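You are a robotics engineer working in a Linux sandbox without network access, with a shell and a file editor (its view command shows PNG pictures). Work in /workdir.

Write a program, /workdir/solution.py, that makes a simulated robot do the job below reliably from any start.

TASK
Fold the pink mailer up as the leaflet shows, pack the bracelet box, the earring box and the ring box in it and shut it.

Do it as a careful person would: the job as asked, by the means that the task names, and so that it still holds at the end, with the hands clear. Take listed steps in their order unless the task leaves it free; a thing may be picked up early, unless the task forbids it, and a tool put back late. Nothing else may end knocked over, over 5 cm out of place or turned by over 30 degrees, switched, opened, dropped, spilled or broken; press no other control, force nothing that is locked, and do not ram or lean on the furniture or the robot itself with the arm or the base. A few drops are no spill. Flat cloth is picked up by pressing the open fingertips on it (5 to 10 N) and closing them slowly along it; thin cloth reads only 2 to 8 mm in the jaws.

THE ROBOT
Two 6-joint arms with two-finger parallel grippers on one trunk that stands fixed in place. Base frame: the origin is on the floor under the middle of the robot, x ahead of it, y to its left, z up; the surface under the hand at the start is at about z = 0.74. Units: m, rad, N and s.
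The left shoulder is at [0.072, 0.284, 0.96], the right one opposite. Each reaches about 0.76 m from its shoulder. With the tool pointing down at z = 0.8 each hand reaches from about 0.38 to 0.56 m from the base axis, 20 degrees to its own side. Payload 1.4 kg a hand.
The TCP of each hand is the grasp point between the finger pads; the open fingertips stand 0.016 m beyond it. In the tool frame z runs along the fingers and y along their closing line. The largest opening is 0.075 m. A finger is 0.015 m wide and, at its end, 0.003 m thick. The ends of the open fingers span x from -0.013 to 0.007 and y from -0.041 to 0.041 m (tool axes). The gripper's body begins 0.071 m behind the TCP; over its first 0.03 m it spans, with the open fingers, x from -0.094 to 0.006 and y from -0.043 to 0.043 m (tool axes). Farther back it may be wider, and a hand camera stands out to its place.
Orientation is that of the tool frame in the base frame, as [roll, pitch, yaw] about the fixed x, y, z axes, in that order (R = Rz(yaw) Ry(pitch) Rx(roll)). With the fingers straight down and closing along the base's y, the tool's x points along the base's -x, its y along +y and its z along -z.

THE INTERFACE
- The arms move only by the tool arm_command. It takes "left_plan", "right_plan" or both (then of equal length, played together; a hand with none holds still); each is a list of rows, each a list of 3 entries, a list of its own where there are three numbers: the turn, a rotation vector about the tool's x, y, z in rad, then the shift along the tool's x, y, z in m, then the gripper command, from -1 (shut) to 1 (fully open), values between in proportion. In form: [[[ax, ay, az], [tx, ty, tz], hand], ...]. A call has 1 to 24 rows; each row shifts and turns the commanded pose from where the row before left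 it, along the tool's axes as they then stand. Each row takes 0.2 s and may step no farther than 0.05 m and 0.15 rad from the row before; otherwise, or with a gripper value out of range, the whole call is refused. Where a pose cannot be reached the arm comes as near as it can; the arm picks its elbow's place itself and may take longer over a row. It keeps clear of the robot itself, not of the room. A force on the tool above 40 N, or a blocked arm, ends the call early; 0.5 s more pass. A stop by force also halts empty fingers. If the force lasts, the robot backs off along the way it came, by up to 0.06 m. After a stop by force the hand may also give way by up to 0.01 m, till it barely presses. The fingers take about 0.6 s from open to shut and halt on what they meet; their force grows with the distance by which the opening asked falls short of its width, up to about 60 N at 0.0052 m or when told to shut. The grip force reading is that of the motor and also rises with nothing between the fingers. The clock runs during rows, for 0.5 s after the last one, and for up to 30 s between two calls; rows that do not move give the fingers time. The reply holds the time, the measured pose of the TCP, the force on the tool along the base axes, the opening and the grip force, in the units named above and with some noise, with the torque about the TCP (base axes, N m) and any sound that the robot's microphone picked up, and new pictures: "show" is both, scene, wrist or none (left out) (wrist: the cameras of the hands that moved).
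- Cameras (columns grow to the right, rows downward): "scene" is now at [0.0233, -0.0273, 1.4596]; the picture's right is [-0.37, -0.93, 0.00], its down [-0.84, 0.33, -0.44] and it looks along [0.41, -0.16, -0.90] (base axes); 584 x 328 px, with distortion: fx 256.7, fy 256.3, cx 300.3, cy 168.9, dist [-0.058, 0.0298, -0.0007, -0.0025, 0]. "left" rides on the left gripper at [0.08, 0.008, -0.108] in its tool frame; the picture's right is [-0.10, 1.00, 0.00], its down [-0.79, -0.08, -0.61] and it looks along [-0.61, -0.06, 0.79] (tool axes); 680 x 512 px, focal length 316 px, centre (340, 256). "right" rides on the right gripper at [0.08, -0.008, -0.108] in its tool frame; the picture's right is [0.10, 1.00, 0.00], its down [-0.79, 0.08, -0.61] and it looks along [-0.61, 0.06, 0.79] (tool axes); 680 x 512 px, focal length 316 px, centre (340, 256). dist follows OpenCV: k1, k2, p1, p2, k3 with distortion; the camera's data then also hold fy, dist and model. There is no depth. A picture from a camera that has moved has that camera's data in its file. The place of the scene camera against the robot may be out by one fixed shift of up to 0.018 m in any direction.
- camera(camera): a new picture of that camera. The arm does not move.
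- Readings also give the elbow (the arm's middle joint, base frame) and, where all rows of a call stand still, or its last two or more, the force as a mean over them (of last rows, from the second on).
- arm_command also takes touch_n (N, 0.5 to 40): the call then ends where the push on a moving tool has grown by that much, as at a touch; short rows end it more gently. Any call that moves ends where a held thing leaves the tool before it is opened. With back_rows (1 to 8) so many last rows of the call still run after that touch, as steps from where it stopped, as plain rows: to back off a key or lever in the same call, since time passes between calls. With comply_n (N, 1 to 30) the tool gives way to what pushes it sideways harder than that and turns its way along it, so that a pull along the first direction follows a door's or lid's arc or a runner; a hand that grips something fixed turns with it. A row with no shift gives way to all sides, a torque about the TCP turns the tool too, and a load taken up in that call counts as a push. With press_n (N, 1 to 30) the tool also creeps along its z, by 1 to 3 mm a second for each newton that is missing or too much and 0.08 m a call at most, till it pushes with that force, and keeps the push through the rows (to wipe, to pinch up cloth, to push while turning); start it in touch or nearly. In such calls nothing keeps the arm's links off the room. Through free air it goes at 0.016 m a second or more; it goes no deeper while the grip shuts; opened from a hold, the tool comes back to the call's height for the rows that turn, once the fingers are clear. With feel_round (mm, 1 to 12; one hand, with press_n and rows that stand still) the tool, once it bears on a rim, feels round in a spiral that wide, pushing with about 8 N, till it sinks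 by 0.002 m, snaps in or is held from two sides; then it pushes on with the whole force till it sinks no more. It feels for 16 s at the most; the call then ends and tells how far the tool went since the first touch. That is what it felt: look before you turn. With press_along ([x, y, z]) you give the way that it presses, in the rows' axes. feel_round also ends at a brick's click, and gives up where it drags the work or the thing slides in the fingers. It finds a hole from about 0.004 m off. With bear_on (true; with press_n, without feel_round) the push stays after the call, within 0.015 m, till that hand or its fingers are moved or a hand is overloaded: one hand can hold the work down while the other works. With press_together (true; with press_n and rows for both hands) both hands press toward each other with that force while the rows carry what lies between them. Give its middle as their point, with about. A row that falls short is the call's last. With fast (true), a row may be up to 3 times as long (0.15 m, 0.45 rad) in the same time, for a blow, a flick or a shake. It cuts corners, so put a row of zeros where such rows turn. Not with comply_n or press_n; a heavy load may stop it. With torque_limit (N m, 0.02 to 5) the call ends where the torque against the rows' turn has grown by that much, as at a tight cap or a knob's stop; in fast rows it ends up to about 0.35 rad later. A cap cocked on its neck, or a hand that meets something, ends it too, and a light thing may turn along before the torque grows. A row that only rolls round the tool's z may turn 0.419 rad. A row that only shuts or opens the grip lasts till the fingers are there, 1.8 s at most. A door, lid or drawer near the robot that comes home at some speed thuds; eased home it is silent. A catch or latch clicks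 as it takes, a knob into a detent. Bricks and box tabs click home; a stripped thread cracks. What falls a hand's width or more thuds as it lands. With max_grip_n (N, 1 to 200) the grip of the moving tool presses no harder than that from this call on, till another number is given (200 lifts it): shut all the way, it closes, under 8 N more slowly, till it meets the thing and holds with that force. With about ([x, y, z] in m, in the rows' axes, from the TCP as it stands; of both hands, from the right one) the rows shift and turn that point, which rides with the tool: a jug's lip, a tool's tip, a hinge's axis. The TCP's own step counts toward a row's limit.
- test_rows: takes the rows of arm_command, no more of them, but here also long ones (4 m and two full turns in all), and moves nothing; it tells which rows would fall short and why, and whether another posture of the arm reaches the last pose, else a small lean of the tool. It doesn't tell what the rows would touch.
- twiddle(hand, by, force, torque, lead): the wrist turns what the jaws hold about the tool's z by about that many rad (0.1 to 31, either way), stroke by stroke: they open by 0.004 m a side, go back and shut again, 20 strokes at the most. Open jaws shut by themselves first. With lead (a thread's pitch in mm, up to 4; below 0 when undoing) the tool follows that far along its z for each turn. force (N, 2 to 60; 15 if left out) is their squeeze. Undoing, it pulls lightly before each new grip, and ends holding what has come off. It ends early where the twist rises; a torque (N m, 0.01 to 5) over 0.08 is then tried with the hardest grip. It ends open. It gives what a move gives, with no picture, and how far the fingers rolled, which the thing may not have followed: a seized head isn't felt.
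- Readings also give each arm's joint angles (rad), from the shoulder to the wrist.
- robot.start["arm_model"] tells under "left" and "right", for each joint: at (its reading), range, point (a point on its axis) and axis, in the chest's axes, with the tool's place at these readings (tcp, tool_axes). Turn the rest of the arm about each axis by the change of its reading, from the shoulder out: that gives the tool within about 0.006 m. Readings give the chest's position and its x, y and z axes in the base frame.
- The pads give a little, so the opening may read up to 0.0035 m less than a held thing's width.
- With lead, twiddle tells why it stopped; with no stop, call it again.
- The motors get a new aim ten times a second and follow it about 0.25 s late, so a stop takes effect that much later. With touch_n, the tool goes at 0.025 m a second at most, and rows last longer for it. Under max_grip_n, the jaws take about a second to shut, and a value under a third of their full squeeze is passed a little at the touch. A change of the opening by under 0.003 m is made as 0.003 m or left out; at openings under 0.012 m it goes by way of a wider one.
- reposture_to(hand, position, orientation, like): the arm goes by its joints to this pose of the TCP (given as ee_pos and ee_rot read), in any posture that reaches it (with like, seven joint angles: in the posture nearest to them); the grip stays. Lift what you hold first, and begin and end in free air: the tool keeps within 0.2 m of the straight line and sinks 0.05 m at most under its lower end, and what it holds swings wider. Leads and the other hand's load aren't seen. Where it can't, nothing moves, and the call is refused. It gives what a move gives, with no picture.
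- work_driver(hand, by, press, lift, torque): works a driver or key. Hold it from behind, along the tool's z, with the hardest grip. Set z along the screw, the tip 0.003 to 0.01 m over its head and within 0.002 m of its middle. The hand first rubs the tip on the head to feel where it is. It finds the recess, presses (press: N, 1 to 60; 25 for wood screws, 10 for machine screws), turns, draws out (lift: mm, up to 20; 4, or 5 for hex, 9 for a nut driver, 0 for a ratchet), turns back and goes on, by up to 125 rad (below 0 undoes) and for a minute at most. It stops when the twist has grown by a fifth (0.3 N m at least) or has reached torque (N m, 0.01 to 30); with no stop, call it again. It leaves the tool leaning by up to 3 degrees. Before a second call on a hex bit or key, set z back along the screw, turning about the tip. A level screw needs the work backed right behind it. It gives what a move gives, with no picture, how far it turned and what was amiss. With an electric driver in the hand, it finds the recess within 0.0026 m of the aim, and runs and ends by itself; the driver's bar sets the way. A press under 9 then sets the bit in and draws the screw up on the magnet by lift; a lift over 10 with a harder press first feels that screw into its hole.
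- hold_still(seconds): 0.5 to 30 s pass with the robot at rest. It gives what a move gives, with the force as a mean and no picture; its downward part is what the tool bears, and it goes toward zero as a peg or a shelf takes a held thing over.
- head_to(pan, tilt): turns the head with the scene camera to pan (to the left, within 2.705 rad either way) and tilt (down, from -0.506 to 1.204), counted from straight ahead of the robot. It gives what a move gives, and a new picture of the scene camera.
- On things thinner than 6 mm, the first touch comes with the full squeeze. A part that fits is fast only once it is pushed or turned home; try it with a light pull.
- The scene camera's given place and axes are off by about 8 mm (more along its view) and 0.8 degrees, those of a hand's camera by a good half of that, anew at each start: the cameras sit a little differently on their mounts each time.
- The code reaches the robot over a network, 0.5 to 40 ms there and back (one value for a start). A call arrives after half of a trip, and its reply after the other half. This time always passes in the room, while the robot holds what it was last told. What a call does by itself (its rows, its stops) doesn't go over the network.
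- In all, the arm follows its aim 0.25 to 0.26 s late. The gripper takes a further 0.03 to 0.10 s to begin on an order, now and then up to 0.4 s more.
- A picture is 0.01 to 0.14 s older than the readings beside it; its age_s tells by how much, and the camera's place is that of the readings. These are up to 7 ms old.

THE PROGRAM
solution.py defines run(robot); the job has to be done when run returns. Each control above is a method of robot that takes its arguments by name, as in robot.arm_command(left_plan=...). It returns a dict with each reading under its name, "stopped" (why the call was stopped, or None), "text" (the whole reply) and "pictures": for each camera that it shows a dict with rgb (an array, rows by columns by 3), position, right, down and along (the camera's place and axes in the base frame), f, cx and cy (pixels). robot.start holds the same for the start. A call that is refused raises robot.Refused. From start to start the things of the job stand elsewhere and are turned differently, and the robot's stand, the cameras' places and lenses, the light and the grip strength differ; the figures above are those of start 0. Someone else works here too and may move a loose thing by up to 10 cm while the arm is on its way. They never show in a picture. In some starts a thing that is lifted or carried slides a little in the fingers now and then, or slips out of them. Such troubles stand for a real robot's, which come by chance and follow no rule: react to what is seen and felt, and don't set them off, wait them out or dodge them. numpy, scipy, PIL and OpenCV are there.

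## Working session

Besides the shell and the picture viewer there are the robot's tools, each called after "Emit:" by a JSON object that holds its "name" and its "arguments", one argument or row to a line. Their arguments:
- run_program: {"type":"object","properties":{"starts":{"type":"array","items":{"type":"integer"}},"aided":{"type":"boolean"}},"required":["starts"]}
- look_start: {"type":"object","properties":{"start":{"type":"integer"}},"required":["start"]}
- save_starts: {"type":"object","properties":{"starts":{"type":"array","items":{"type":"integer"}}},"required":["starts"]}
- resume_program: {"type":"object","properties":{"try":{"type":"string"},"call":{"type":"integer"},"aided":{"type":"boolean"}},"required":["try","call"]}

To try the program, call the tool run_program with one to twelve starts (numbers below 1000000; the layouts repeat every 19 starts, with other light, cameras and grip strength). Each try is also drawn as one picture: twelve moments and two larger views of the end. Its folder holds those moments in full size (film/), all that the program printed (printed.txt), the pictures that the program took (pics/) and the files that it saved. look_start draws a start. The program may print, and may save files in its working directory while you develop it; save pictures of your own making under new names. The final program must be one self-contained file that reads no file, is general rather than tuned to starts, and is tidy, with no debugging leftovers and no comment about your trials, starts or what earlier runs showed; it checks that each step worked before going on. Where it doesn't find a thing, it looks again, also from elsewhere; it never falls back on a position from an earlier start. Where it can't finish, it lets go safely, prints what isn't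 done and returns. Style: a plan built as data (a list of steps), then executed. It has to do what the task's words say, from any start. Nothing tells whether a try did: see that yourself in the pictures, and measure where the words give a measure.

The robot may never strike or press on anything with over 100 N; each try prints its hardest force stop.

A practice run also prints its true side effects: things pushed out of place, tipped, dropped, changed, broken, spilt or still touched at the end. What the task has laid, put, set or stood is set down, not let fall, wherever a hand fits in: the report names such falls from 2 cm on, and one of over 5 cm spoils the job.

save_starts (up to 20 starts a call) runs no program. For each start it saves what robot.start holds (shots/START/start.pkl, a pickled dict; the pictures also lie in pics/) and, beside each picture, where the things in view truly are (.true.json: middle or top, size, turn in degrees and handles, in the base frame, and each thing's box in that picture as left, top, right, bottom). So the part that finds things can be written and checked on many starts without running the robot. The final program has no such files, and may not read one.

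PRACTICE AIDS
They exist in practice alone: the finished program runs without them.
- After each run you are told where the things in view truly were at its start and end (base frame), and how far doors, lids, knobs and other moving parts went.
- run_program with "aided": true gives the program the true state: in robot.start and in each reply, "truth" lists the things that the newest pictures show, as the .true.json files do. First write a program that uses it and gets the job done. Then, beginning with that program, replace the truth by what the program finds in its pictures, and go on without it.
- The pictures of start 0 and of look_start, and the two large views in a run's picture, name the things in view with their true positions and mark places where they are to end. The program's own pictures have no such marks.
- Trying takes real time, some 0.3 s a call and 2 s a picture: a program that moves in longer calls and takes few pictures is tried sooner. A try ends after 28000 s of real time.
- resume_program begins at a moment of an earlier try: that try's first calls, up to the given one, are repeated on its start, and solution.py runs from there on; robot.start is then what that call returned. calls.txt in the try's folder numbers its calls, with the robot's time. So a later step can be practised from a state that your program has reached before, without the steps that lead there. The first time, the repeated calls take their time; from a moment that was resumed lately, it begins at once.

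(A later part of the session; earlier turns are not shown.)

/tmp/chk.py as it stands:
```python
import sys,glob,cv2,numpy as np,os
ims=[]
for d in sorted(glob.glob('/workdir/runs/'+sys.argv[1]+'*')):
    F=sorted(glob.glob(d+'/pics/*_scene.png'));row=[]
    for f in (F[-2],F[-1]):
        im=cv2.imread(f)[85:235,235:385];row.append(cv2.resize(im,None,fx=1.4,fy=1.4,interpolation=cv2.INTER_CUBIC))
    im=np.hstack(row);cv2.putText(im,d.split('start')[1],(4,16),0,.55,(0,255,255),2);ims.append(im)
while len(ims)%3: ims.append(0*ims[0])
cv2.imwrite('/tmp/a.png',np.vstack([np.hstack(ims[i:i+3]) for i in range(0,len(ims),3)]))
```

```bash
cd /workdir; python3 /tmp/chk.py 086; grep -n -i "stop\|force" runs/086_start318/calls.txt | head -5 | cut -c1-200; cat runs/086_start318/printed.txt | cut -c1-200; awk 'NR>=170 && NR<=262 && ($4!="arm_command" || NF>4)' runs/086_start318/calls.txt | cut -c1-120; cmp solution.py runs/086_start318/solution.py && echo "solution.py is the version that ran"
```

```text
The mailer is folded, packed and shut.
175 494.0 s hold_still
180 501.8 s reposture_to
187 533.6 s hold_still
191 540.5 s reposture_to
199 565.3 s reposture_to
207 584.5 s reposture_to
242 653.9 s reposture_to
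244 658.6 s reposture_to
solution.py is the version that ran
```

View /tmp/a.png

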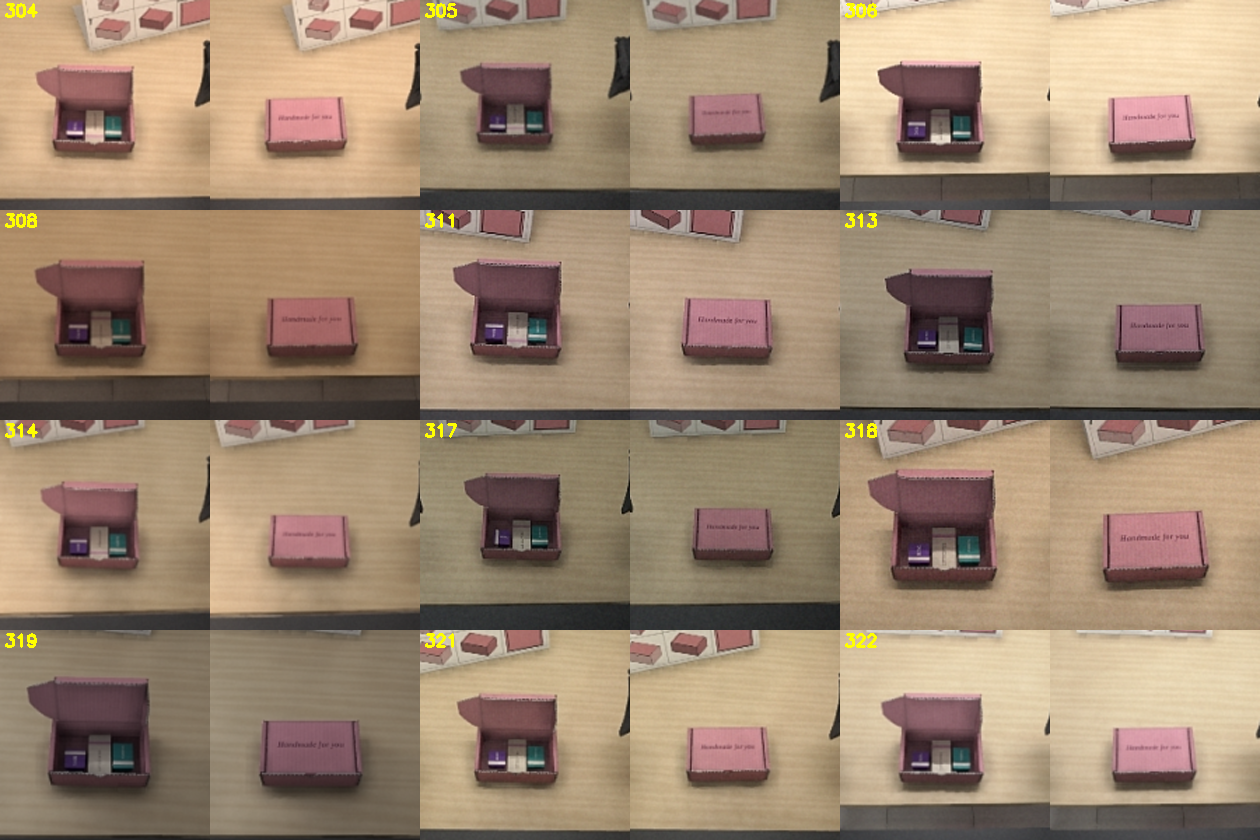

